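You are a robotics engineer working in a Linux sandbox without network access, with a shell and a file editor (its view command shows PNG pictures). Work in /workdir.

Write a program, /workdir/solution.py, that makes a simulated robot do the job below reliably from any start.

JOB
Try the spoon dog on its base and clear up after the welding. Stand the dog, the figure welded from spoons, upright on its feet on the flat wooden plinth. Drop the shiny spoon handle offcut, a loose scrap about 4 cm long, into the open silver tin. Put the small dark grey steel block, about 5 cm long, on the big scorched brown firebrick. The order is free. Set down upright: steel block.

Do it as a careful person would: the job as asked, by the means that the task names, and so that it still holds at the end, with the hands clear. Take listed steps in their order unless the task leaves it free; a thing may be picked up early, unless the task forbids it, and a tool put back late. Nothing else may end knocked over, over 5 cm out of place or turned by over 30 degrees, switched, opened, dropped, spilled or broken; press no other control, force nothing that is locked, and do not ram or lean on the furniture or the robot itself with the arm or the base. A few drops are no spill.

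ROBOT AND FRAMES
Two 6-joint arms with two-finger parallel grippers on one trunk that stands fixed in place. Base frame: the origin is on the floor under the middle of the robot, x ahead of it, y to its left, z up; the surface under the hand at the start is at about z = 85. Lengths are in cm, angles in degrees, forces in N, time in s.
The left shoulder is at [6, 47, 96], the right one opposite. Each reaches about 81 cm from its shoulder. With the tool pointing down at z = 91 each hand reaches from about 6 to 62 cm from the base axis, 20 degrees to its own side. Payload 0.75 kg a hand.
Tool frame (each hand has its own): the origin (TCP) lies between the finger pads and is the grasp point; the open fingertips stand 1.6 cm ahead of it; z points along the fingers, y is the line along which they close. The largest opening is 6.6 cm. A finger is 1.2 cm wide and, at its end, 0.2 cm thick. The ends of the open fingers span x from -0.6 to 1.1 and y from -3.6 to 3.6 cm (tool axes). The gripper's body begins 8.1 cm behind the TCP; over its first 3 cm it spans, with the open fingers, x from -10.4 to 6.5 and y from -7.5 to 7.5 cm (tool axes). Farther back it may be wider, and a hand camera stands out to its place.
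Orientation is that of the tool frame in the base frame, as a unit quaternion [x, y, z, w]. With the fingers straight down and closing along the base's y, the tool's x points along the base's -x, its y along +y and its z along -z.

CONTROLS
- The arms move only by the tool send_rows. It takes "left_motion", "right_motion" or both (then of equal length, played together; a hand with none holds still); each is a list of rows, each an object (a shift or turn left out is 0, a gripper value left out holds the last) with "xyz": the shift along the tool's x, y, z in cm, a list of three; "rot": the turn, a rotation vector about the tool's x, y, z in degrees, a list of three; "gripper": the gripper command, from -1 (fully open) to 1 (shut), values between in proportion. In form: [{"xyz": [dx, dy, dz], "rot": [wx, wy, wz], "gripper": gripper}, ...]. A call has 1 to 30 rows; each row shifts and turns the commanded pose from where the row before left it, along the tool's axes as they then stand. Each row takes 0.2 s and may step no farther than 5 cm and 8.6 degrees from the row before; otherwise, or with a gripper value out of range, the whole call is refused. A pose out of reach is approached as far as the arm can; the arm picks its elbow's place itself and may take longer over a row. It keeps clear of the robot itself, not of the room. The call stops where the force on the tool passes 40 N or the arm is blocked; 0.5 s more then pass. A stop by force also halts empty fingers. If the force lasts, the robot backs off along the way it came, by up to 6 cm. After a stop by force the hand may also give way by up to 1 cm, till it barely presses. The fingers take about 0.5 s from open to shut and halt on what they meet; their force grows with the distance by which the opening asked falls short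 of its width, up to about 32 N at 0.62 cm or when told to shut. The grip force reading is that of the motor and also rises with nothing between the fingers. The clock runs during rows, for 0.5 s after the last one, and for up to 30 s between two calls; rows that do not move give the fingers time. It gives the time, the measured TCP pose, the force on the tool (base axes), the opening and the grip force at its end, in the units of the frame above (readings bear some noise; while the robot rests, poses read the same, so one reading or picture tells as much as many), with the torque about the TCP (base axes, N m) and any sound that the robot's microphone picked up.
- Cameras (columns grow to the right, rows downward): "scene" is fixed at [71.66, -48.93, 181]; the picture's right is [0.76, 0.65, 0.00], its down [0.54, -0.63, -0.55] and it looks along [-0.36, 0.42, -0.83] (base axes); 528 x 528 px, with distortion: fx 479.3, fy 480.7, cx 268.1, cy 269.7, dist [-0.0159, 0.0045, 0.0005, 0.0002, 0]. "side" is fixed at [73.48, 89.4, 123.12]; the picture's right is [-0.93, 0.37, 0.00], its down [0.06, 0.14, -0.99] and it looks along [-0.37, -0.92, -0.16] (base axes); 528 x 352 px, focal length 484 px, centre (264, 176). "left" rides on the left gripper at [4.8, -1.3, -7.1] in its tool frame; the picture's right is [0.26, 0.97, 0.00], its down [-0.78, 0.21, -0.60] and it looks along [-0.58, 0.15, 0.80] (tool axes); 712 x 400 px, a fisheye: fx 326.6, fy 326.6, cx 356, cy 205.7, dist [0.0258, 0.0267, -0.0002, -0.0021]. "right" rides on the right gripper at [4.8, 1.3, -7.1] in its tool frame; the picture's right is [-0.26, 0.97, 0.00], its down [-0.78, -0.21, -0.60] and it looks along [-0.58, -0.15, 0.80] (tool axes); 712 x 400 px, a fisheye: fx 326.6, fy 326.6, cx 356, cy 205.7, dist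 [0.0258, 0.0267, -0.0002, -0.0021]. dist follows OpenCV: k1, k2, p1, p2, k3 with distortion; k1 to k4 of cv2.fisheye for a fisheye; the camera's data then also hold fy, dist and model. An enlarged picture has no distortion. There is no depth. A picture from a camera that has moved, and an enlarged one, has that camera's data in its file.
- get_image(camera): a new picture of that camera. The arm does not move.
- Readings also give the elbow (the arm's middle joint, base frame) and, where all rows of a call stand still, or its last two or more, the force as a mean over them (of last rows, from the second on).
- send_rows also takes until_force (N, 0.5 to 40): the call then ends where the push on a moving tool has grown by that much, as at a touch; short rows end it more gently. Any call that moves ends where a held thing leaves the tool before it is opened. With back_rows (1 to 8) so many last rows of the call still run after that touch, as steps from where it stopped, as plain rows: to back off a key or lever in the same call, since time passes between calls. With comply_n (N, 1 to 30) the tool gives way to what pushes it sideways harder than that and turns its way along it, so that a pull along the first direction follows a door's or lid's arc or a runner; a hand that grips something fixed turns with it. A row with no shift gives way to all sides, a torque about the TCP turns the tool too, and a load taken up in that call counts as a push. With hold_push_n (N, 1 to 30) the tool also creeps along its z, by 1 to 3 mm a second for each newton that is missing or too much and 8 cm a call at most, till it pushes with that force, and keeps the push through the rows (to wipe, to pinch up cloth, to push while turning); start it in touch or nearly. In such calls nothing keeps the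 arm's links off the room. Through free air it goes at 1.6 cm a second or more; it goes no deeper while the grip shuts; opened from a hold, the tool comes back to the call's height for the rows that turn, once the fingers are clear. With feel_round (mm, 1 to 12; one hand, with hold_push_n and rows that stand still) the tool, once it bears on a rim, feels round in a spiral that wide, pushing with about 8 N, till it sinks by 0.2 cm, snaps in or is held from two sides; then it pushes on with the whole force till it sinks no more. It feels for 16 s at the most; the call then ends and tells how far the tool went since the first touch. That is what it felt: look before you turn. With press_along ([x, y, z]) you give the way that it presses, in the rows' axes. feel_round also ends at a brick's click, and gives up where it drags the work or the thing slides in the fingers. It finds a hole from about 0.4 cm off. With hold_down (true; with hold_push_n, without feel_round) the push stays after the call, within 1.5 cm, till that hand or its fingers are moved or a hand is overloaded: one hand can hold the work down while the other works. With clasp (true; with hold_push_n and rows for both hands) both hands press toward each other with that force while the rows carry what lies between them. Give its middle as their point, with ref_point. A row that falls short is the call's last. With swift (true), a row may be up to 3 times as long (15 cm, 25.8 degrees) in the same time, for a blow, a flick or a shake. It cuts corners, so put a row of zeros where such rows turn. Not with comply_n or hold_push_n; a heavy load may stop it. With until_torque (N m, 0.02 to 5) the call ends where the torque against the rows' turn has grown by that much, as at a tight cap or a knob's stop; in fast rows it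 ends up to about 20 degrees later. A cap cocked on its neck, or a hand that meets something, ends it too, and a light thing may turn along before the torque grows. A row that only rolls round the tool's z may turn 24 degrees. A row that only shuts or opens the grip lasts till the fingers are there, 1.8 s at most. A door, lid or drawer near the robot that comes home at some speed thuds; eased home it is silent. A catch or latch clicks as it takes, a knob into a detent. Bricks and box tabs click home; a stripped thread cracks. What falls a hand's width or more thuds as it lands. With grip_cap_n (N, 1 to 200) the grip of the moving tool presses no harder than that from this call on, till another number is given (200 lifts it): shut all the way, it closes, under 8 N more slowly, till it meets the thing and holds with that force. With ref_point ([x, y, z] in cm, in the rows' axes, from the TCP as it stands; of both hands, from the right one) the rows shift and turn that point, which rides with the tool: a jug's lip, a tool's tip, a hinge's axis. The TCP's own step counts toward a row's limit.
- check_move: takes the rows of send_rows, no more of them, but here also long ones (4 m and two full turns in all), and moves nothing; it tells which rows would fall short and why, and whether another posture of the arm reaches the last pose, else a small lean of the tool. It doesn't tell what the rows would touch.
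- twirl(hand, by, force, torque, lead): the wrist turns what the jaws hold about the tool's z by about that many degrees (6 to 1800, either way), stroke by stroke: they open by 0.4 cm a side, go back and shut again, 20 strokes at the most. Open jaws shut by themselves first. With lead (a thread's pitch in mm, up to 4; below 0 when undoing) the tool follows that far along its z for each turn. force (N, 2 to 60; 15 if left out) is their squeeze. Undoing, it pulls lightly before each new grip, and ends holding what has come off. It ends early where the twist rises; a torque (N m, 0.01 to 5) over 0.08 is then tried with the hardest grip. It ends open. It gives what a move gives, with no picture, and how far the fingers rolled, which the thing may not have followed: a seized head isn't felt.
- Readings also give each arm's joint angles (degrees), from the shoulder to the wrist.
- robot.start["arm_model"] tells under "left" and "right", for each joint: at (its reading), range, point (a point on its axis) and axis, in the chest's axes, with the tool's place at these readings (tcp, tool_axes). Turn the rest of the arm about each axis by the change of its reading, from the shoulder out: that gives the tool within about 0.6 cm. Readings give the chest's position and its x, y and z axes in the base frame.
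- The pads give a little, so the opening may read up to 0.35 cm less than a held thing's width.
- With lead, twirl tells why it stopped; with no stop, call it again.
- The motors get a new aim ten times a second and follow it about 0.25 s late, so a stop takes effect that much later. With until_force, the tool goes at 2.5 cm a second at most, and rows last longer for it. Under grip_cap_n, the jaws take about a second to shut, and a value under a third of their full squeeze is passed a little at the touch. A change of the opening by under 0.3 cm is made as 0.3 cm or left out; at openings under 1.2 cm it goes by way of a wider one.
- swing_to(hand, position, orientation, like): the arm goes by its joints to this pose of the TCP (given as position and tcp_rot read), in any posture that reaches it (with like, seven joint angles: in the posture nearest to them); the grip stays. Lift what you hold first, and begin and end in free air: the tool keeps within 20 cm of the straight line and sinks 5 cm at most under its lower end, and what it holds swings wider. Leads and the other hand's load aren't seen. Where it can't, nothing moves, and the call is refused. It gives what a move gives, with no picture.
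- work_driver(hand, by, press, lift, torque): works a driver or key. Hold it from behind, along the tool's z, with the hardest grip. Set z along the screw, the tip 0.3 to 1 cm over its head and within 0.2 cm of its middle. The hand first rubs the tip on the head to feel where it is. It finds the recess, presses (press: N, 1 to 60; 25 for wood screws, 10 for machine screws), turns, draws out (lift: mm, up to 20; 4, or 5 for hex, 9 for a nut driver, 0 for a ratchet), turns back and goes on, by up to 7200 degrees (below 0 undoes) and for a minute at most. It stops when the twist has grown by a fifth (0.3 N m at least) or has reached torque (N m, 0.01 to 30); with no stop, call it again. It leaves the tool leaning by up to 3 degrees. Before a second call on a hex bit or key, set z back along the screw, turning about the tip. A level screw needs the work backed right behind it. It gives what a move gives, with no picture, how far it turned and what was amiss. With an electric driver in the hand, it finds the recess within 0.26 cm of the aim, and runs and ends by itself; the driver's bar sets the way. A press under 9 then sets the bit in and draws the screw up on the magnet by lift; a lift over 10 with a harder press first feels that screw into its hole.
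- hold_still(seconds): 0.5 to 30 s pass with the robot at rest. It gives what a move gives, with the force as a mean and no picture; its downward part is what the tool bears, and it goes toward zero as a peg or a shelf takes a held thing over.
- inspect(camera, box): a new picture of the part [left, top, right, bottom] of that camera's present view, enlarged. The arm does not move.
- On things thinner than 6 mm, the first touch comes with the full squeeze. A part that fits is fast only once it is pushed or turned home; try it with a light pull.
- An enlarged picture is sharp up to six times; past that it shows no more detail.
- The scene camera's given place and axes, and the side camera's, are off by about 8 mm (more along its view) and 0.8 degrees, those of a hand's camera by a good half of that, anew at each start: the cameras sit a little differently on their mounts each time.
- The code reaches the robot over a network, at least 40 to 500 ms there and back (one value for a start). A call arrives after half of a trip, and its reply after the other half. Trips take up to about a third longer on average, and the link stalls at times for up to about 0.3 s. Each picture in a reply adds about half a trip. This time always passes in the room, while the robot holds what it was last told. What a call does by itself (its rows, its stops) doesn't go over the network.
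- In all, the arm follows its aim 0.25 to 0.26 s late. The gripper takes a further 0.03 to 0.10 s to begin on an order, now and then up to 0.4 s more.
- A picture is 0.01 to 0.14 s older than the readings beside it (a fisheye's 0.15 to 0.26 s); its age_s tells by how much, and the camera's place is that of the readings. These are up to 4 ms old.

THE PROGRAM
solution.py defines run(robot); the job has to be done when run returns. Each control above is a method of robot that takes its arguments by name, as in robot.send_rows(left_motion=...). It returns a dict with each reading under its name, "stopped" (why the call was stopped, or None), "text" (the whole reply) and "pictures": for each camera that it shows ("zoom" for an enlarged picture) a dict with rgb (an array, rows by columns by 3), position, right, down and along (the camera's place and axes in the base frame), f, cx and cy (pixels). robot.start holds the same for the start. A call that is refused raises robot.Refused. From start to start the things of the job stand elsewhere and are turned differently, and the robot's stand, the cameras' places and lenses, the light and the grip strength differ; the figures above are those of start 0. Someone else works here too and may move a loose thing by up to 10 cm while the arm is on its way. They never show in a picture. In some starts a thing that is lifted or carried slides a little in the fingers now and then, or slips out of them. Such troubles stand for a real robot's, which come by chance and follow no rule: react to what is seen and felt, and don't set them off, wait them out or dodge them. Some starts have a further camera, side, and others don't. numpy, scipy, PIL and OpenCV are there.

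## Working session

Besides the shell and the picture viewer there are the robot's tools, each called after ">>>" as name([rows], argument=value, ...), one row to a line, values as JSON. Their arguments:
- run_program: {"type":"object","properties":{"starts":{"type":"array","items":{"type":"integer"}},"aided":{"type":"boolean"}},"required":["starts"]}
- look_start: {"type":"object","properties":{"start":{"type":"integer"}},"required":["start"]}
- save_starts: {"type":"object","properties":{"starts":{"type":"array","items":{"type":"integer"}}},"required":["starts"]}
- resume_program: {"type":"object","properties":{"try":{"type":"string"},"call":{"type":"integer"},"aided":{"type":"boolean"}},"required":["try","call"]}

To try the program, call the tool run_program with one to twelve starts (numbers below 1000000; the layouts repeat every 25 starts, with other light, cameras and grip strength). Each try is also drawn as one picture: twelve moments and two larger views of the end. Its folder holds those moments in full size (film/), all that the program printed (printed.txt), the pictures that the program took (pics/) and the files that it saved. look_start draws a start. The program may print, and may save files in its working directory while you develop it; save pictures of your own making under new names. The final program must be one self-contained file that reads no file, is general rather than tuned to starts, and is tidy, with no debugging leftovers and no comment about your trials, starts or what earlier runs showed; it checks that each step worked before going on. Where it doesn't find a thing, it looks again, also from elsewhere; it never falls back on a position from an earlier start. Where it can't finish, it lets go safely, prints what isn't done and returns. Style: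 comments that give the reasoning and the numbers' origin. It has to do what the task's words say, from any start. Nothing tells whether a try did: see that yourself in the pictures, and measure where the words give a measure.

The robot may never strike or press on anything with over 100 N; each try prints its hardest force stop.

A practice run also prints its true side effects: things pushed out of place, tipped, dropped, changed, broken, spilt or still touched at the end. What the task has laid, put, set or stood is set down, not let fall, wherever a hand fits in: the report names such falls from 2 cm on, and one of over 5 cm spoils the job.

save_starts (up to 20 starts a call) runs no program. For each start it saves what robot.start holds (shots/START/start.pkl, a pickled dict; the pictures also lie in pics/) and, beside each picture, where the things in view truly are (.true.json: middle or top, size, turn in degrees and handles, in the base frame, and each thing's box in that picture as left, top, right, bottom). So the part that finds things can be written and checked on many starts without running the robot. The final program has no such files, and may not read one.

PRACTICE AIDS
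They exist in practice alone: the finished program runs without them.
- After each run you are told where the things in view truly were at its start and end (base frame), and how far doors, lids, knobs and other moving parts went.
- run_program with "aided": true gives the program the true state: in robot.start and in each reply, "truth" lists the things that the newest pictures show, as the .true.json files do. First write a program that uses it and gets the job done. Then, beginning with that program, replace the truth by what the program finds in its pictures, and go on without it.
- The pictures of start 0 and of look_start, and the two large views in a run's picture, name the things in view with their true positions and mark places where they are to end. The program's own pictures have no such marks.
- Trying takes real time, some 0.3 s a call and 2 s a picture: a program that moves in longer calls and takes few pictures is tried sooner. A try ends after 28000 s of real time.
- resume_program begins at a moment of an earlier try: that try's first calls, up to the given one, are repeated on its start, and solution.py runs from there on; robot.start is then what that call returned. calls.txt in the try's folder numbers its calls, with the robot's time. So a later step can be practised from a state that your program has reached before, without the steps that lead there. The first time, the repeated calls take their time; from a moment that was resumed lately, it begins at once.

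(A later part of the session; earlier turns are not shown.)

```bash
cd /workdir && cat src/e_room.py
```

```text
# ---------------------------------------------------------------------- room


class Trouble(Exception):
    """A step did not work; the text says what was seen or felt."""


CUBE = np.array(list(product((0, 1), repeat=3)))
# The gripper's body as boxes in the tool frame: finger rail, wrist, motor and camera.
BOXES = np.array([(-3.5, -7.5, -11.5, 3.2, 7.5, -8.1), (-3.5, -3.5, -23.5, 3.5, 3.5, -8.1),
                  (-10.5, -2.5, -14, -3, 2.5, -8.1), (3, -3, -10.5, 6.5, 3, -6.4)])
BODY = BOXES[:, None, :3] + CUBE * (BOXES[:, 3:] - BOXES[:, :3])[:, None]
FINGER_FACES = [ConvexHull(part).equations for part in finger_parts(0)[1::2]]
LINK_RADIUS = 4.5
TURRET, TURRET_TOP = 12.0, 106.0  # an arm's foot and turret are 11 cm round and end a little over the shoulder
CEILING = 140.0  # for the wrist; the bench lamp's head hangs at about 145
LIFT = 1.5  # a thing is carried this high over where it is taken and set down


class Room:
    """The arms, the bench and where the things were last seen."""

    def __init__(self, robot):
        self.robot = robot
        self.arms = [Arm(robot, side) for side in ("left", "right")]
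        self.overview = View(robot.start["pictures"]["scene"])
        self.correction = np.eye(4)  # of the fixed camera's pose
        self.bench = None
        self.at = {}
        self.first = []  # the fixed camera's tiles before anything was touched
        self.upset = None  # a thing that was lost from sight or hand, and may lie any way up

    # ---- seeing

    def robot_parts(self):
        """Hands and links (7 cm thick) as convex parts, to be left out of the fixed camera's pictures."""
        parts = []
        for arm in self.arms:
            tool = arm.tool
            parts += [apply(tool, part) for part in list(BODY) + finger_parts(arm.gap)]
            joints = forward(arm.foot, arm.posture(tool))[1][1:4]
            parts += [np.vstack([p + (2 * CUBE - 1) * 3.5 for p in pair]) for pair in zip(joints, joints[1:])]
        return parts

    def enlarged(self, box):
        view = View(self.robot.inspect(camera="scene", box=[int(b) for b in box])["pictures"]["zoom"])
        return view.at(self.correction @ view.frame).without(self.robot_parts(), margin=6)

    def tiles(self):
        """The bench within the arms' reach, through the fixed camera, about three times enlarged."""
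        uv = self.overview.project(filled(rectangle(55, 110) + [50, 0], BENCH, 4))
        size = np.array(self.overview.open.shape[::-1])
        boxes = [np.r_[low, low + 0.36 * size] for low in 0.32 * size * np.indices((3, 3)).reshape(2, -1).T]
        return [self.enlarged(b) for b in boxes if ((uv > b[:2] + 10) & (uv < b[2:] - 10)).all(1).sum() > 3]

    def changes(self, tiles):
        """The parts of the tiles that look otherwise than at first. Grain makes under 4 %, a thing 30 %."""
        views = [copy.copy(tile) for tile in tiles]
        for view, first in zip(views, self.first):
            sharp, soft = (cv2.GaussianBlur(view.tone - first.tone, (0, 0), width) for width in (1.5, 6))
            changed = np.linalg.norm(sharp - soft, axis=-1) > 0.12  # light and shadows change softly
            shown = cv2.erode(view.open * first.open, np.ones((13, 13)))
            view.open = view.open & cv2.dilate(changed * shown, np.ones((21, 21)))
        return views

    def close_up(self, point, radius):
        """The fixed camera's enlarged picture of what is round a point."""
        camera = self.overview.at(self.correction @ self.overview.frame)
        size = np.array(camera.open.shape[::-1])
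        half = min(radius * camera.focal[0] / np.linalg.norm(point - camera.eye), size.min() / 2)
        middle = np.clip(camera.project(point), half, size - half)
        return self.enlarged(np.r_[middle - half, middle + half])

    def parts(self, shapes):
        return [apply(self.at[shape], part) for shape in shapes if shape in self.at for part in shape.parts]

    def top(self, shape):
        return apply(self.at[shape], shape.outermost)[:, 2].max()

    def floor(self, shape):
        """The height of what a thing lies on."""
        levels = np.unique(self.ground(self.bench.grid[::20, ::20], shape))
        T = self.at[shape]
        return levels[np.abs(levels - (T @ inverse(shape.rest(T).frame))[2, 3]).argmin()]

    def ground(self, points, shape=None):
        """The height at which a shape would rest at these points."""
        z = self.bench.height(points)
        for slab in (PLINTH, BRICK):
            if slab in self.at and shape not in (PLINTH, BRICK, TIN):
                z = np.where(depth_in(self.parts([slab])[0], points) > 0, self.top(slab), z)
        return z

    def unhidden(self, views, shape, floor, near):
        """The views less what is tall enough, and near enough to the camera, to hide this thing."""
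        taller = self.parts(other for other in self.at
                            if other is not shape and self.top(other) > floor + shape.height - 0.5)
        clear = []
        for view in views:
            far = np.inf if near is None else np.linalg.norm(near[:3, 3] - view.eye) + shape.radius
            sight = view.frame[:3, 2] if near is None else near[:3, 3] - view.eye
            clear.append(view.without(part for part in taller if ((part - view.eye) @ sight > 0).all()
                                      and np.linalg.norm(part - view.eye, axis=1).min() < far))
        return clear

    def seek(self, shape, views, near=None, within=13.0, floors=None, among=()):
        """Find a shape in the views, near a pose or anywhere, and note it. True if it is there.

        With among, only places that one of these views shows come into question. There, and
        off the plate, what looked like the thing from the first counts against a place.
        """
        spots = self.bench.grid[5::10, 5::10].reshape(-1, 3)
        if near is not None:
            spots = spots[np.hypot(*(spots - near[:3, 3])[:, :2].T) < within]
        elif shape is not TIN:  # the others belong on the plate; beside it lie things much like the small ones
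            spots = spots[depth_in(self.bench.corners, spots) > (0 if shape.small else -8)]
        spots = np.c_[spots[:, :2], self.ground(spots, shape)]
        last = shape.rests[0] if near is None else shape.rest(near)
        matches = []
        for floor in floors or np.unique(spots[:, 2]):
            here = spots[np.abs(spots[:, 2] - floor) < 0.3]
            for other in self.at:  # two things cannot stand in one place
                if other not in (shape, DOG) and self.top(other) > floor + 0.5 > self.floor(other):
                    here = here[depth_in(self.parts([other])[0], here) < -0.25 * shape.radius]
            if among and len(here):
                here = here[np.any([view.shows(view.project(here + shape.height / 2 * Z))
                                    for view in self.unhidden(among, shape, floor, None)], 0)]
            clear = self.unhidden(views, shape, floor, near)
            for rest in shape.rests if shape is self.upset else [last]:
                frame, look, hooked = rest
                if hooked:  # a hole leaves it little play
                    guesses, spread = self.bench.hooks(here, rest), (0.2, 0.2, 0.05, 0.02, 0.02, 0.1)
                else:
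                    count = 6 + len(here) // (30 if near is None else 60) if shape.small else 6
                    guesses = search(look, clear, floor, here, count) if len(here) else []
                    if near is not None and rest is last:
                        guesses += [T for T in [near @ inverse(frame)] if abs(T[2, 3] - floor) < 0.6]
                    # A fallen thing has several rests a few degrees apart.
                    spread = (1, 1, 0.03, 1e-3, 1e-3, 0.2) if look is shape else (1, 1, 0.1, 0.04, 0.04, 0.2)
                for T in (settle(look, clear, guess, spread) for guess in guesses):
                    strayed = among or floor == BENCH and shape.small
                    stale = max(0, score(look, self.first, T) - 0.15) if strayed else 0
                    matches.append((score(look, clear, T) - stale, T @ frame))
        self.debug = sorted(matches, key=lambda match: -match[0])
        believed = []
        for value, T in matches:
            # It takes less to believe that a thing is where it was (bare plate scores under half
            # of enough), and of two matches that which is placed or turned as before is likelier.
            T = T if near is None else facing(shape, T, near)
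            still = near is not None and not displaced(shape, near, T)
            alike = near is not None and shape is not self.upset and (shape is TIN or apart(near, T)[1] < 25)
            if value >= (0.55 if still else 1) * shape.enough:
                believed.append((value + 0.2 * (int(still) + alike) * shape.enough, T))
        if believed:
            T = max(believed, key=lambda match: match[0])[1]
            # Half hidden, a slab's outline can slide a centimetre onto the wrong edges for a gain of 0.06.
            kept = near is not None and shape in (BRICK, PLINTH) and (
                score(shape, clear, near) > score(shape, clear, T) - 0.08)
            self.at[shape] = near if kept else T
        return bool(believed)

    def review(self, shapes, views):
        """Look again for those of the things whose places are in view; returns whether each is there."""
        seen = {}
        for shape in sorted(shapes, key=lambda shape: -shape.radius):  # the big ones hide the others
            T, floor = self.at[shape], self.floor(shape)
            # A level outline tells little where it is seen from under 25 degrees above.
            steep = [view for view in views
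                     if shape is DOG or unit(view.eye - np.r_[T[:2, 3], self.top(shape)])[2] > 0.42]
            shown = [view.shows(view.project(apply(T, shape.edges[:, :3]))).mean()
                     for view in self.unhidden(steep, shape, floor, T)]
            if max(shown, default=0) > 0.3:
                seen[shape] = self.seek(shape, steep, T, floors=[floor])
        return seen

    def find_plate(self, views):
        """Find the plate, and by its known height and level correct the fixed camera."""
        best, change, plate = fit_plate(views)
        # A camera that is far off may leave the fit halfway; from there a second one gets home.
        better, more, other = fit_plate([view.at(change @ view.frame) for view in views])
        self.debug = [(best, change, plate), (better, more @ change, other)]
        if better > best + 0.03:
            best, change, plate = better, more @ change, other
        if best < PLATE.enough:
            return None
        self.correction, self.bench = change @ self.correction, Bench(plate)
        self.first = [view.at(change @ view.frame) for view in views]
        return list(self.first)

    # ---- keeping clear

    def obstacles(self, but=None):
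        """Points of what the robot must not touch, in three sets: the dog, the tin, and the rest."""
        # The earth clamp bites the plate's rear left corner, its lever rising away from it.
        # Beside the plate stand bent spoons up to 12 cm tall; before it, nothing over 5 cm.
        clamp = [(x, y, min(1.8 + 0.3 * (y - 26.6), 6)) for x in (-13.4, -11.6) for y in np.arange(26.6, 46, 1.0)]
        beside = [(x, side * y, 10.5) for x in range(-12, 20, 4) for y in range(40, 64, 4) for side in (-1, 1)]
        before = apply(self.bench.plate, [(x, y, 3) for x in range(20, 48, 4) for y in range(-52, 56, 4)])
        for shape in {BLOCK, OFFCUT} & set(self.at):  # where one of these has fallen, it lies in the open
            before = before[np.linalg.norm(before - self.at[shape][:3, 3], axis=1) > 12]
        bodies = {shape: apply(T, shape.body) for shape, T in self.at.items() if shape is not but}
        dog, tin = (bodies.pop(shape, np.zeros((1, 3))) for shape in (DOG, TIN))
        return dog, tin, np.vstack([apply(self.bench.plate, clamp + beside), before, *bodies.values()])

    def clearance(self, arm, T, gap, point_sets):
        """The arm's least distance from each set of points; all but the fingers count 1 cm fatter."""
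        elbow, wrist = forward(arm.foot, arm.posture(T))[1][2:4]
        least = []
        for points in point_sets:
            p = (points - T[:3, 3]) @ T[:3, :3]
            p = p[np.linalg.norm(p + 9 * Z, axis=1) < 22]
            out = np.maximum(BOXES[:, :3] - p[:, None], p[:, None] - BOXES[:, 3:])
            distances = [(np.linalg.norm(out.clip(0), axis=-1) + out.max(-1).clip(None, 0)).min(initial=9) - 1]
            p[:, 1] = np.abs(p[:, 1]) - gap / 2
            distances += [(p @ planes[:, :3].T + planes[:, 3]).max(1).min(initial=9) for planes in FINGER_FACES]
            along = ((points - elbow) @ (wrist - elbow) / FOREARM ** 2).clip(0, 1)
            off_forearm = np.linalg.norm(points - elbow - along[:, None] * (wrist - elbow), axis=1).min()
            least.append(min(distances + [off_forearm - LINK_RADIUS - 1]))
        # With the last set count the plate, the lamp, and the arm's own turret.
        corners = np.vstack([apply(T, BODY).reshape(-1, 3), wrist - LINK_RADIUS * Z])
        least[-1] = min(least[-1], corners[:, 2].min() - PLATE_TOP - 1, CEILING - wrist[2],
                        off_turret(arm, corners).min())
        return np.array(least)

    def hazards(self, arm, T, gap, held, grip):
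        """For many tool poses: the distances from the three sets of obstacles, and a load's risk."""
        wrist, q = T[:, :3, 3] - HAND * T[:, :3, 2], np.radians(arm.posture(T) + [0, SET_OFF, 0, 0, 0, 0]).T
        elbow = arm.foot + UPPER_ARM * np.c_[np.sin(q[1]) * np.cos(q[0]), np.sin(q[1]) * np.sin(q[0]), np.cos(q[1])]
        balls = hand_balls(gap)
        if held:  # a load may pass 1 cm closer than the hand, for it is carried slowly
            load = apply(inverse(grip), held.outermost)
            balls = np.vstack([np.c_[load, np.full(len(load), -1)], balls])
        hand = balls[:, :3] @ T[:, :3, :3].transpose(0, 2, 1) + T[:, None, :3, 3]
        centres = np.hstack([hand, np.linspace(wrist, elbow, 8, axis=1)])
        radii = np.r_[balls[:, 3], np.full(8, LINK_RADIUS + 1)]
        dog, tin, low = (nearness(points, centres, r).min(1)
                         for points, r in zip(self.obstacles(held), (radii.clip(0), radii.clip(0), radii)))
        above = centres[..., 2] - self.ground(centres)
        # The turret does not move and is well known, so 3 cm less room will do there.
        turret = (off_turret(arm, hand) - balls[:, 3] + 3).min(1)
        low = np.minimum.reduce([low, (above - radii).min(1), CEILING - wrist[:, 2], turret])
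        if not held:
            return (dog, tin, low), 0
        # What slips tumbles the farther the higher it falls, and must not go over the bench's edge.
        fall, inside = above[:, :len(load)].min(1), centres[:, :len(load), 0].mean(1) - self.bench.rear
        return (dog, tin, low), 0.4 * fall + 2 * (3 + 0.7 * fall - inside).clip(0)

    def route(self, arm, A, B, gap, held=None, grip=None):
        """The cost and the poses of the safest way from A to B; infinity and None if there is none.

        The ways tried are a few spines, each bent sideways and up over a lattice. The soft arm
        strays by up to 2.5 cm, so it keeps about twice that from the dog and the tin where it can.
        Costs are in cm of free way: a cm that grazes the dog counts as 40, the tin 24, the rest 16.
        """
        if held:
            feet = apply(A @ inverse(grip), held.outermost)
            A = shifted(A, max(0, LIFT - (feet[:, 2] - self.ground(feet)).min()) * Z)
        found = [(np.inf, None)]
        for spine in spines(arm, A, B, level=held in (DOG, BLOCK)):
            nodes, ends = lattice(arm, spine)
            T = nodes.reshape(-1, 4, 4)
            usable = np.flatnonzero(arm.slack(T) > min(*arm.slack(T[ends]), 0) - 4)  # 4 of the 7 degrees to spare
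            rooms, danger = self.hazards(arm, T[usable], gap, held, grip)
            away = np.linalg.norm(T[usable, None, :3, 3] - T[ends, :3, 3], axis=-1)
            for room, wanted, weight in zip(rooms, (6, 4.5, 3.2), (40, 24, 16)):
                # Near the two ends the way may be as tight as they are.
                least = np.minimum(1.5, (room[np.searchsorted(usable, ends)] - 0.5 + 0.2 * away).min(1))
                danger = danger + np.where(room < least, np.inf, weight * (1 - room / wanted).clip(0) ** 2)
            risk = np.full(len(T), np.inf)
            risk[usable] = danger
            found.append(cheapest_path(arm, nodes, risk, ends))
        self.debug = [round(f[0]) if f[1] else None for f in found[1:]]
        return cheapest(found)[0]

    def travel(self, arm, B, held=None, grip=None):
        """Go to B by a clear way, with the other arm out of it; slowly with a load. False if stopped."""
        if B is not arm.home:
            self.park(other for other in self.arms if other is not arm)
        _, way = self.route(arm, arm.tool, B, arm.gap, held, grip)
        if way is None:
            raise Trouble(f"the {arm.side} arm has no clear way")
        return arm.follow(way, 1.5 if held else 3.0)

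    def go(self, arm, B):
        """Take an empty hand to B; after a stop the way is planned anew."""
        if not any(self.travel(arm, B) for _ in range(2)):
            raise Trouble(f"the {arm.side} arm is stopped on its way")

    def park(self, arms):
        """Take the arms to their own sides, clear of the work and of the fixed camera's view."""
        for arm in arms:
            if apart(arm.tool, arm.home)[0] > 6:
                self.go(arm, arm.home)


def displaced(shape, A, B):
    """Whether two places of a thing differ by more than its finding can be off."""
    return np.linalg.norm(apply(A, shape.middle) - apply(B, shape.middle)) > 1.2


def facing(shape, T, earlier):
    """T or, for a thing that looks the same either way, T turned end for end if that is likelier."""
    frame, _, hooked = shape.rest(T)
    both = [T] if shape in (DOG, BRICK) or hooked else [T, T @ inverse(frame) @ pose(axes=turn(Z, 180)) @ frame]
    if shape is BLOCK and lean(T) > 45 > lean(earlier):  # it has toppled, and so its top leads
        return max(both, key=lambda U: U[:3, 2] @ (apply(U, shape.middle) - earlier[:3, 3]))
    return max(both, key=lambda U: U[:3, 0] @ earlier[:3, 0])


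def cheapest(options):
    return sorted(options, key=lambda option: option[0])


def off_turret(arm, points):
    return np.maximum(np.linalg.norm((points - arm.foot)[..., :2], axis=-1) - TURRET, points[..., 2] - TURRET_TOP)


def hand_balls(gap):
    """The hand as balls (x, y, z, radius) in the tool frame, about 1 cm fatter than it is."""
    balls = [(0.4 + 0.08 * z, side * (gap / 2 + 0.5 - 0.25 * z), z, 1.3 - 0.33 * z)
             for z in (1.2, 0, -1.5, -3.3, -5.8) for side in (-1, 1)]
    for low, high in BOXES.reshape(-1, 2, 3):
        counts = np.ceil((high - low) / 3.9).astype(int)
        cell = (high - low) / counts
        balls += [(*(low + cell * np.add(index, 0.5)), np.linalg.norm(cell) / 2) for index in np.ndindex(*counts)]
    return np.array(balls)


def nearness(points, centres, radii):
    """The balls' distances from the nearest of the points, or 6 where that is more."""
    distances = np.full(centres.shape[:-1], np.inf)
    near = centres[..., 2] - radii < points[:, 2].max() + 6
    distances[near] = cKDTree(points).query(centres[near], distance_upper_bound=6 + radii.max())[0]
    return np.minimum(distances - radii, 6)


def spines(arm, A, B, level):
    """Plain ways from A to B in steps of 2.5 cm: straight, turning evenly, early or late; or by the joints."""
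    distance, angle = apart(A, B)
    twist, (first, last) = twist_between(A, B), arm.posture(np.array([A, B]))
    for start, share in ((0, 1), (0, 0.5), (0.5, 0.5)) if angle > 30 else ((0, 1),):
        s = np.linspace(0, 1, 2 + int(max(distance / 2.5, angle / share / 9)))
        turned = ((s - start) / share).clip(0, 1)
        yield np.array([twisted(A, np.r_[a * twist[:3], b * twist[3:]]) for a, b in zip(s, turned)])
    if not level and distance + angle > 20:
        count = 2 + int(max(distance / 2.5, np.abs(last - first).max() / 7))
        yield np.array([A] + [forward(arm.foot, q)[0] for q in np.linspace(first, last, count)[1:-1]] + [B])


def lattice(arm, spine):
    """The spine's poses at several offsets to its side and heights, and the indices of its ends."""
    (A, B), offsets = spine[[0, -1], :3, 3], np.arange(-15, 15.1, 2.5)
    heights = min(A[2], B[2]) + np.r_[0:6, 6:18:2, 18:40:3]  # finest low down, where loads are carried
    heights = np.sort(np.r_[heights[(heights < 124) & (np.abs(heights - max(A[2], B[2])) > 0.4)], max(A[2], B[2])])
    nodes = np.tile(spine[:, None, None], (1, len(offsets), len(heights), 1, 1))
    nodes[..., :3, 3] += offsets[:, None, None] * unit(np.cross(B - A, Z))
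    nodes[..., 2, 3] = heights
    nodes = reachable(arm, nodes)
    ends = [(k, len(offsets) // 2, np.abs(heights - spine[k, 2, 3]).argmin()) for k in (0, len(spine) - 1)]
    for end in ends:
        nodes[end] = spine[end[0]]
    return nodes, np.ravel_multi_index(np.transpose(ends), nodes.shape[:3])


def cheapest_path(arm, nodes, risk, ends):
    """The cost and the poses of the way through a lattice on which length times risk is least."""
    T = nodes.reshape(-1, 4, 4)
    q, index = arm.posture(T), np.pad(np.arange(len(T)).reshape(nodes.shape[:3]), 1, constant_values=-1)
    pairs = np.vstack([np.c_[index.ravel(), np.roll(index, step, (0, 1, 2)).ravel()]
                       for step in product((0, -1), (-1, 0, 1), (-1, 0, 1)) if any(step)])
    i, j = pairs[(pairs >= 0).all(1) & np.isfinite(risk[pairs]).all(1)].T
    turning = np.abs(q[i] - q[j]).max(1)
    length = np.hypot(np.linalg.norm(T[i, :3, 3] - T[j, :3, 3], axis=1), turning / 5) + 0.01
    calm = turning < 18  # or the wrist would have to spin
    graph = csr_matrix(((length * (1 + (risk[i] + risk[j]) / 2))[calm], (i[calm], j[calm])), (len(T), len(T)))
    costs, before = dijkstra(graph, indices=ends[0], return_predecessors=True)
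    if np.isinf(costs[ends[1]]):
        return np.inf, None
    path = [ends[1]]
    while path[0] != ends[0]:
        path.insert(0, before[path[0]])
    way = T[path]
    way[1:-1, :3, 3] = (way[:-2, :3, 3] + 4 * way[1:-1, :3, 3] + way[2:, :3, 3]) / 6  # round the corners
    return costs[ends[1]], list(way)


def reachable(arm, T):
    """The tool pose (or poses) T, drawn level toward the shoulder till the 60.6 cm long arm is a little bent."""
    wrist = T[..., :3, 3] - HAND * T[..., :3, 2] - arm.foot
    excess = np.linalg.norm(wrist[..., :2], axis=-1) - np.sqrt(np.maximum(59.5 ** 2 - wrist[..., 2] ** 2, 1))
    T = T.copy()
    T[..., :3, 3] -= np.maximum(excess, 0)[..., None] * unit(wrist * [1, 1, 0])
    return T
```

```bash
cd /workdir && cat src/g_job.py | head -330; cat dev/q71.py dev/q72.py dev/replay.py
```

```text
# ----------------------------------------------------------------------- job

PINCH = np.array([0.4, 0, 0.9])  # the middle of the pads, in the tool frame
REARING = 9.0  # degrees by which the dog is tipped back to be set down on its heels


class Lost(Trouble):
    """A thing has to be sought anew."""

    def __init__(self, shape):
        super().__init__(f"the {shape.name} is not where it should be")
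        self.shape = shape


def pitch(T):
    """Degrees by which a shape's front end hangs down."""
    return -np.degrees(np.arcsin(T[2, 0]))


def pitched(T, about, degrees):
    """The pose T, turned nose down about one of its own points."""
    return T @ pose(about) @ pose(axes=turn(Y, degrees)) @ pose(-np.asarray(about))


class Job:
    """The steps of the job, each with its check."""

    def __init__(self, robot):
        self.room = Room(robot)
        self.binned = False
        self.failed = {shape: [] for shape in BASES}

    # ---- finding

    def survey(self):
        """Find the plate and the big things with the fixed camera, and the small ones with the hands' help."""
        room = self.room
        for arm in room.arms:  # out of the fixed camera's way, well above everything
            arm.follow([arm.home], 4)
        for swing in (0, 30, -30):  # an arm may hide the plate even so
            for arm in room.arms if swing else ():
                arm.follow([pose(arm.shoulder, turn(Z, swing * arm.sign)) @ shifted(arm.home, -arm.shoulder)], 4)
            views = room.find_plate(room.tiles())
            if views:
                break
        else:
            raise Trouble("the welding plate is not in sight")
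        for shape, floor in ((TIN, BENCH), (DOG, PLATE_TOP), (PLINTH, PLATE_TOP), (BRICK, PLATE_TOP)):
            room.seek(shape, views, floors=[floor])
        room.bench.draw([view.without(room.parts(room.at)) for view in views])
        for arm, T in self.lookouts()[:2]:
            room.go(arm, T)
            views.append(arm.look(room.bench))
        for shape in (BLOCK, OFFCUT):
            room.seek(shape, views, floors=[PLATE_TOP])

    def lookouts(self):
        """Hand poses above everything from which to look over the bench, the most useful first."""
        middle = self.room.bench.plate[:3, 3]
        # Place from the plate's middle, azimuth and tilt. A hand camera sees nothing behind
        # itself, so the first two stand over the plate's rear edge. The dog is 18.3 cm tall.
        spots = [(-16.5, -10, 0, 0), (-16.5, 16, 0, 0), (-12, 4, 0, 0), (-10, 28, -40, 0), (-10, -22, 40, 0),
                 (0, 14, 0, 15), (0, -10, 0, 15), (12, 16, 0, 30), (12, -12, 0, 30)]
        found = []
        for k, (x, y, azimuth, tilt) in enumerate(spots):
            arm = self.room.arms[1 - k if k < 2 else int(middle[1] + y < 0)]
            found.append((arm, reachable(arm, pose(middle + (x, y, 26), pointing(azimuth, tilt)))))
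        return found

    def find(self, shape):
        """Look for a thing from one place after another.

        Much on the bench looks like a small thing from afar. So one is sought first where
        the fixed camera's picture has changed, then round where it was, then all over.
        """
        room = self.room
        last = room.at.get(shape)
        room.park(room.arms)
        tiles = room.tiles()
        room.review([other for other in room.at if other is not shape], tiles)
        changes = room.changes(tiles) if shape.small and last is not None else ()
        room.upset = None if last is None else shape
        if room.seek(shape, tiles, last, 30, among=changes) and not shape.small:
            return
        lookouts = self.lookouts()
        if shape in room.at:  # a hand camera sees best what lies some 10 cm ahead of the fingers
            lookouts.sort(key=lambda one: np.hypot(*(one[1][:2, 3] + (10, 0) - room.at[shape][:2, 3])))
        for k, (arm, T) in enumerate(lookouts[:3] + lookouts):
            if k == 3 and shape.small:  # the three nearest lookouts did not find it near its last place
                last, changes, room.upset = None, (), None
            if room.route(arm, arm.tool, T, arm.gap)[1]:
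                room.go(arm, T)
                views = tiles + [arm.look(room.bench)]
                if room.seek(shape, views, last, 30, among=changes):
                    return
                if changes and room.seek(shape, views, last, 10):  # the fixed camera may not see where it lies
                    return
        room.at.pop(shape, None)
        raise Trouble(f"the {shape.name} is nowhere to be seen")

    def views(self, arm, dog_rests=False):
        """What the fixed camera sees round the fingers, and what the hand sees.

        A level hand may see too little of the bench to tell where it is; then the dog tells.
        """
        room = self.room
        hand = arm.look(room.bench)
        close = room.close_up(arm.tool[:3, 3] - 3 * Z, 24)
        if dog_rests and not arm.located and room.review([DOG], [close]).get(DOG, True):
            hand = arm.place(hand, partial(locate_by, DOG, room.at[DOG]))
        return [close, hand]

    def moved(self, since):
        """The things, of those given with their earlier poses, that someone has moved."""
        return [shape for shape, T in since.items() if displaced(shape, T, self.room.at[shape])
                or shape.rest(T) is not shape.rest(self.room.at[shape])]

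    def in_fingers(self, arm, shape, views):
        """Find a thing that is between the fingers; it may have slid or swung there."""
        T = self.room.at[shape]
        pinch = apply(inverse(T) @ arm.tool, PINCH)
        guesses = [pitched(T @ pose(slide), pinch, angle) for angle in range(-42, 43, 3)
                   for slide in (0 * X, X, -X, -0.5 * Z)]
        guesses += [pitched(T, (shape.soles[:, 0].max(), 0, 0), angle) for angle in range(3, 45, 3)]
        guesses = sorted(guesses, key=lambda guess: -score(shape, views, guess))[:3] + [T]
        fits = [settle(shape, views, guess, (0.5, 0.5, 0.5, 0.06, 0.06, 0.06)) for guess in guesses]
        best, T = max(((score(shape, views, fit) + 0.1 * shape.enough * (fit is fits[-1]), fit) for fit in fits),
                      key=lambda match: match[0])
        self.debug = best, self.room.at[shape]
        found = best > 0.7 * shape.enough  # the fingers hide and shade a part of it
        if found:
            self.room.at[shape] = T
        return found

    # ---- handling

    def take(self, shape, leg):
        """Come up to the thing in stages, looking at each, and pinch it."""
        room, (arm, hold, _, _) = self.room, leg
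        planned = dict(room.at)
        arm.open_to(hold.opening)
        room.go(arm, reachable(arm, backed(room.at[shape] @ hold.grip, 7)))
        for stage, distance in enumerate((3, 0, 0, 0, 0)):
            # Between the fingers a small thing is half hidden, and its outline would slide onto shadows.
            watched = room.at if stage < 2 else [] if shape.small else [shape]
            seen = room.review(watched, self.views(arm, shape is DOG))
            if not seen.get(shape, stage > 0):  # close up, the fingers may hide it
                raise Lost(shape)
            room.upset = None
            moved = self.moved(planned)
            if moved:
                raise Trouble(f"the {moved[0].name} is not where it was")
            aim = backed(room.at[shape] @ hold.grip, distance)
            # Near enough is a third of the pads' width and a fifth of their length.
            if stage >= 2 and (np.abs((inverse(arm.tool) @ aim)[:3, 3]) < (0.4, 0.3, 0.25)).all():
                break
            if not arm.move(aim, 0.3 if distance else 0.18, 0.7):
                raise Trouble(f"the hand was stopped near the {shape.name}")
        if not arm.shut():
            raise Trouble(f"the fingers were stopped at the {shape.name}")
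        if not arm.holding:
            raise Trouble(f"the fingers closed past the {shape.name}")

    def under(self, shape):
        """Where a thing that is in the air would lie if it came straight down."""
        T = self.room.at[shape]
        return shape.resting(T, self.room.ground(apply(T, shape.soles.mean(0)), shape))

    def grip(self, shape, arm):
        """The tool's pose in the thing's frame."""
        return inverse(self.room.at[shape]) @ arm.tool

    def with_load(self, shape, arm, move, *args):
        """Make a move with a thing in the hand, and keep track of the thing."""
        grip = self.grip(shape, arm)
        result = move(*args)
        self.room.at[shape] = arm.tool @ inverse(grip)
        # The dog's back can slide in behind the pads, where shut fingers still carry it.
        if not arm.holding and not (shape is DOG and self.in_fingers(arm, DOG, self.views(arm))):
            self.room.at[shape] = self.under(shape)
            raise Lost(shape)
        return result

    def carry(self, shape, leg):
        """Bring the thing over the end of its leg, and return that leg as it then is."""
        room, arm, base, stops = self.room, leg.arm, BASES[shape], 0
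        for _ in range(8):
            others = {other: T for other, T in room.at.items() if other is not shape}
            aim = self.over_end(shape, leg)
            arrived = self.with_load(shape, arm, room.travel, arm, aim, shape, self.grip(shape, arm))
            stops += not arrived
            if stops == 3:
                raise Trouble(f"the {arm.side} arm is stopped on its way with the {shape.name}")
            views = self.views(arm)
            self.in_fingers(arm, shape, views)
            if not room.review(others, views).get(base) and arrived and leg.last:  # moved, or hidden by the hand
                if not room.seek(base, [room.close_up(others[base][:3, 3], 32)], others[base]):
                    raise Lost(base)
            aim = self.over_end(shape, leg)
            lowest = aim if shape is OFFCUT and leg.last else shifted(aim, -LIFT * Z)
            cramped = room.clearance(arm, lowest, arm.gap, room.obstacles(but=shape)).min() < -0.7
            if self.moved(others) or cramped or arm.slack(aim) < -2:
                leg = Planner(room, shape, holder=(arm, leg.hold._replace(grip=self.grip(shape, arm)))).leg()
            elif arrived and apart(arm.tool, aim)[0] < 1 and apart(arm.tool, aim)[1] < 4:
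                return leg
        raise Trouble(f"the {shape.name} does not stay still in the fingers")

    def over_end(self, shape, leg):
        """The tool's pose before it lets go or lowers the thing, for the grip as it now is."""
        if shape is OFFCUT and leg.last:
            return leg.target
        place, grip = leg.target @ inverse(leg.hold.grip), self.grip(shape, leg.arm)
        if shape is DOG and lean(place) < 5:
            reared = pitched(place, apply(grip, PINCH), -REARING)
            place = shifted(reared, (place[2, 3] - apply(reared, DOG.soles)[:, 2].min()) * Z)
        return shifted(place @ grip, LIFT * Z)

    def drop(self, arm):
        """Let the offcut fall into the tin."""
        room = self.room
        if depth_in(room.parts([TIN])[0], room.parts([OFFCUT])[0]).min() < 0.5:
            raise Trouble("the offcut is not over the tin's mouth")
        arm.open_to(3)
        if self.in_fingers(arm, OFFCUT, self.views(arm)):
            arm.open_to(FULL_GAP)
        del room.at[OFFCUT]
        self.binned = True

    def set_down(self, shape, leg):
        """Stand the thing on what is under it, and let go once it rests there."""
        room, arm = self.room, leg.arm
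        rest = shifted(self.over_end(shape, leg), -LIFT * Z)
        if shape is DOG and lean(room.at[DOG]) < 20:
            self.with_load(shape, arm, arm.move, shifted(rest, 0.4 * Z), 0.2, 0.3, 2)
            self.let_down(arm)
        else:
            self.with_load(shape, arm, arm.move, shifted(rest, 0.8 * Z), 0.25, 0.4, 2)
            self.with_load(shape, arm, arm.press, rest, 4)  # twice the block's weight
            arm.relax()
        arm.open_to(leg.hold.opening)
        room.at[shape] = self.under(shape)

    def let_down(self, arm):
        """Ease the dog from its heels onto its soles.

        Its weight is so near its toes that the least rocking throws it on its nose. So the
        fingers open while it still rears; it lies on the lower one, which then sinks slowly.
        They open only a little, for the back slides forward by 1.5 times that finger's drop.
        """
        room = self.room
        arm.open_to(1.5)
        heels = DOG.soles[:, 0].min()
        room.at[DOG] = pitched(shifted(room.at[DOG], -0.4 * Z), (heels, 0, 0), 2)  # as the finger gives way
        for _ in range(3):
            self.in_fingers(arm, DOG, self.views(arm))
            T = room.at[DOG]
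            back = apply(T, DOG_PINCH)[2] - (DOG_PINCH[0] - heels) * T[2, 0]  # its height once the dog is level
            sink = apply(arm.tool, PINCH)[2] - back
            if sink < (0.35 if abs(pitch(T)) < 1.5 else 0):  # the back has 0.6 cm of play either way
                return
            arm.follow([shifted(arm.tool, -np.clip(sink, 0.3, 2) * Z)], 0.05)
            room.at[DOG] = pitched(T, DOG_PINCH, -pitch(T))
            room.at[DOG][2, 3] = back - DOG_PINCH[2]

    def withdraw(self, arm):
        """Draw the open hand back along its fingers."""
        arm.follow([reachable(arm, backed(arm.tool, distance)) for distance in (3, 7)], 1.0)

    def done(self, shape):
        """Whether a thing, as last seen, is where it belongs: upright, and wholly and well on its base."""
        if shape is OFFCUT:
            return self.binned
        room, base = self.room, BASES[shape]
        if shape not in room.at or base not in room.at:
            return False
        T, corners = room.at[shape], room.parts([base])[0]
        return (abs(T[2, 3] - room.top(base)) < 0.5 and lean(T) < 5
                and stands_on(corners, shape, T, 0.1) and depth_in(corners, T[:3, 3]) > 2.5)

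    def put_back(self, shape, leg, origin):
        """Take the tool back to its origin and leave the thing there or, with no way there, where it is."""
        arm, hold = leg.arm, leg.hold._replace(grip=self.grip(shape, leg.arm))

        def grounded(T):
            corners = apply(T @ inverse(hold.grip), shape.outermost)
            return Leg(arm, hold, shifted(T, -(corners[:, 2] - self.room.ground(corners)).min() * Z), False)

        try:
            leg = self.carry(shape, grounded(origin))
        except Trouble:
            leg = grounded(arm.tool)
        if arm.holding:
            self.leave(shape, leg)

    def leave(self, shape, leg):
        if shape is OFFCUT and leg.last:
            self.drop(leg.arm)
        else:
            self.set_down(shape, leg)

    def shift(self, shape, leg):
        """Take the thing, carry it and leave it; whatever happens, the hand ends open and drawn back."""
        room, arm = self.room, leg.arm
        origin = None
        try:
            self.take(shape, leg)
            origin = arm.tool
            self.leave(shape, self.carry(shape, leg))
        except Trouble:
            if origin is not None and arm.holding:
                self.put_back(shape, leg, origin)
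            raise
        finally:
            arm.open_to(max(arm.gap, leg.hold.opening))
            self.withdraw(arm)
        if shape in room.at:  # it may have toppled; a block on its side looks much like one that stands
            room.upset = None if shape is OFFCUT else shape
            seen, room.upset = room.review([shape], self.views(arm)), None
            if not seen.get(shape):
                raise Lost(shape)

    def deliver(self, shape):
        """Get one thing to its base, in at most six carries or attempts."""
        room = self.room
        for _ in range(6):
            for needed in (BASES[shape], shape):
                if needed not in room.at and not self.done(shape):
                    self.find(needed)
from replay import *
room,rest=survey('058_start1058')
for s,T in room.at.items(): print(s.name,T[:3,3],round(heading(T),1))
print([(round(v,2),T[:3,3],round(heading(T))) for v,T in room.debug[:4]])
print('plate',room.bench.plate[:3,3],heading(room.bench.plate), [a.foot for a in room.arms],[a.bias for a in room.arms])
print(rest)
P=Planner(room,OFFCUT); here=room.at[OFFCUT]
takes=P.takes(here,product(room.arms,HOLDS[OFFCUT])); print(len(takes),[(round(c,1),a.side) for c,a,h in takes[:10]])
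print('rel offcut in brick',(inverse(room.at[BRICK])@here)[:3,3],heading(inverse(room.at[BRICK])@here))
import replay
from replay import *
store={}
_seek=Room.seek
def seek(self,shape,views,*a,**k):
    store['views']=views; return _seek(self,shape,views,*a,**k)
Room.seek=seek
room,rest=survey('058_start1058')
m=room.debug; F,T=m[0][1],m[1][1]
views=store['views']+[hand(room,93,2.2)[1]]
items=[]
for U,l in ((F,'false'),(T,'true')):
    for v in room.unhidden(views,OFFCUT,87,None):
        sh=v.shows(v.project(apply(U,OFFCUT.edges[:,:3]))).mean()
        if sh>0.05: items.append((v,OFFCUT,U,f'{l} {getattr(v,"n",0)} {sh:.2f}'))
crops(items,S=300,C=5)
# vision-only replay of an unlogged run from its pictures
from base import *
S0=start(0)
class Fake:
    def __init__(s,d):
        s.d='/workdir/runs/'+d+'/pics/'
        s.files=sorted(f[:-4] for f in glob.glob(s.d+'*.png') if not os.path.basename(f).startswith('000'))
        s.told={h:inverse(rd(S0,h))@View(S0['pictures'][h]).frame for h in('left','right')}
        s.start={'pictures':{k:pic(s.d+'000_'+k) for k in('scene','left','right')}}
        for h in('left','right'):
            T=View(s.start['pictures'][h]).frame@inverse(s.told[h])
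            s.start.update({h+'_position':T[:3,3],h+'_tcp_rot':Rotation.from_matrix(T[:3,:3]).as_quat(),h+'_finger_gap':6.59,h+'_grip_force':0})
    def file(s,n): return [f for f in s.files if int(os.path.basename(f)[:3])==n][0]
    def get_image(s,camera): return {'pictures':{camera:pic(s.file(s.next))}}
    def inspect(s,camera,box): return {'pictures':{'zoom':pic(s.file(s.next))}}
def hand(room,n,gap):
    f=room.robot.file(n); side=f.split('_')[-1]; arm=room.arms[side=='right']; room.robot.next=n
    arm.read=load(f).frame@inverse(room.robot.told[side]); arm.gap=gap
    v=arm.look(room.bench); v.n=n; return arm,v
def zoom(room,n):
    room.robot.next=n; v=room.enlarged([0,0,1,1]); v.n=n; return v
def survey(d):
    R=Fake(d); room=Room(R); nums=[(int(os.path.basename(f)[:3]),f.split('_')[-1]) for f in R.files]
    k=[i for i,(n,t) in enumerate(nums) if t!='zoom'][0]
    for a in room.arms: a.read=a.home
    views=room.find_plate([zoom(room,n) for n,_ in nums[:k]])
    for shape, floor in ((TIN, BENCH), (DOG, PLATE_TOP), (PLINTH, PLATE_TOP), (BRICK, PLATE_TOP)): room.seek(shape, views, floors=[floor])
    room.bench.draw([view.without(room.parts(room.at)) for view in views])
    for n,_ in nums[k:k+2]: views.append(hand(room,n,6.59)[1])
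    room.arms[1].read=room.arms[1].home
    for shape in (BLOCK,OFFCUT): room.seek(shape,views,floors=[PLATE_TOP])
    return room,nums[k+2:]
def crops(items,S=400,C=4,k0=1.5):
    ims=[]
    for v,shape,T,label in items:
        im=v.rgb[...,::-1].copy(); im[v.open==0]=(im[v.open==0]*.7+np.array([0,0,50])).astype(np.uint8)
        E=carried(T,shape.edges); E=E[faces(v,E)]; uv=v.project(E[:,:3]); u=uv.clip(0,v.open.shape[::-1]); c=(u.min(0)+u.max(0))/2; rad=max(20,np.ptp(u,axis=0).max()*(k0 if shape.small else .6)); k=S/(2*rad)
        M=np.array([[k,0,S/2-k*c[0]],[0,k,S/2-k*c[1]]]); im=cv2.warpAffine(im,M,(S,S),flags=cv2.INTER_CUBIC)
        for u in uv@M[:,:2].T+M[:,2]: cv2.circle(im,tuple(u.astype(int)),1,(0,255,0),-1)
        cv2.putText(im,f'{label} {score(shape,[v],T):.2f}',(4,16),0,.5,(0,255,255),1); ims.append(im)
    while len(ims)%C: ims.append(ims[0]*0)
    cv2.imwrite('../view/a.png',np.vstack([np.hstack(ims[i:i+C]) for i in range(0,len(ims),C)]))
```

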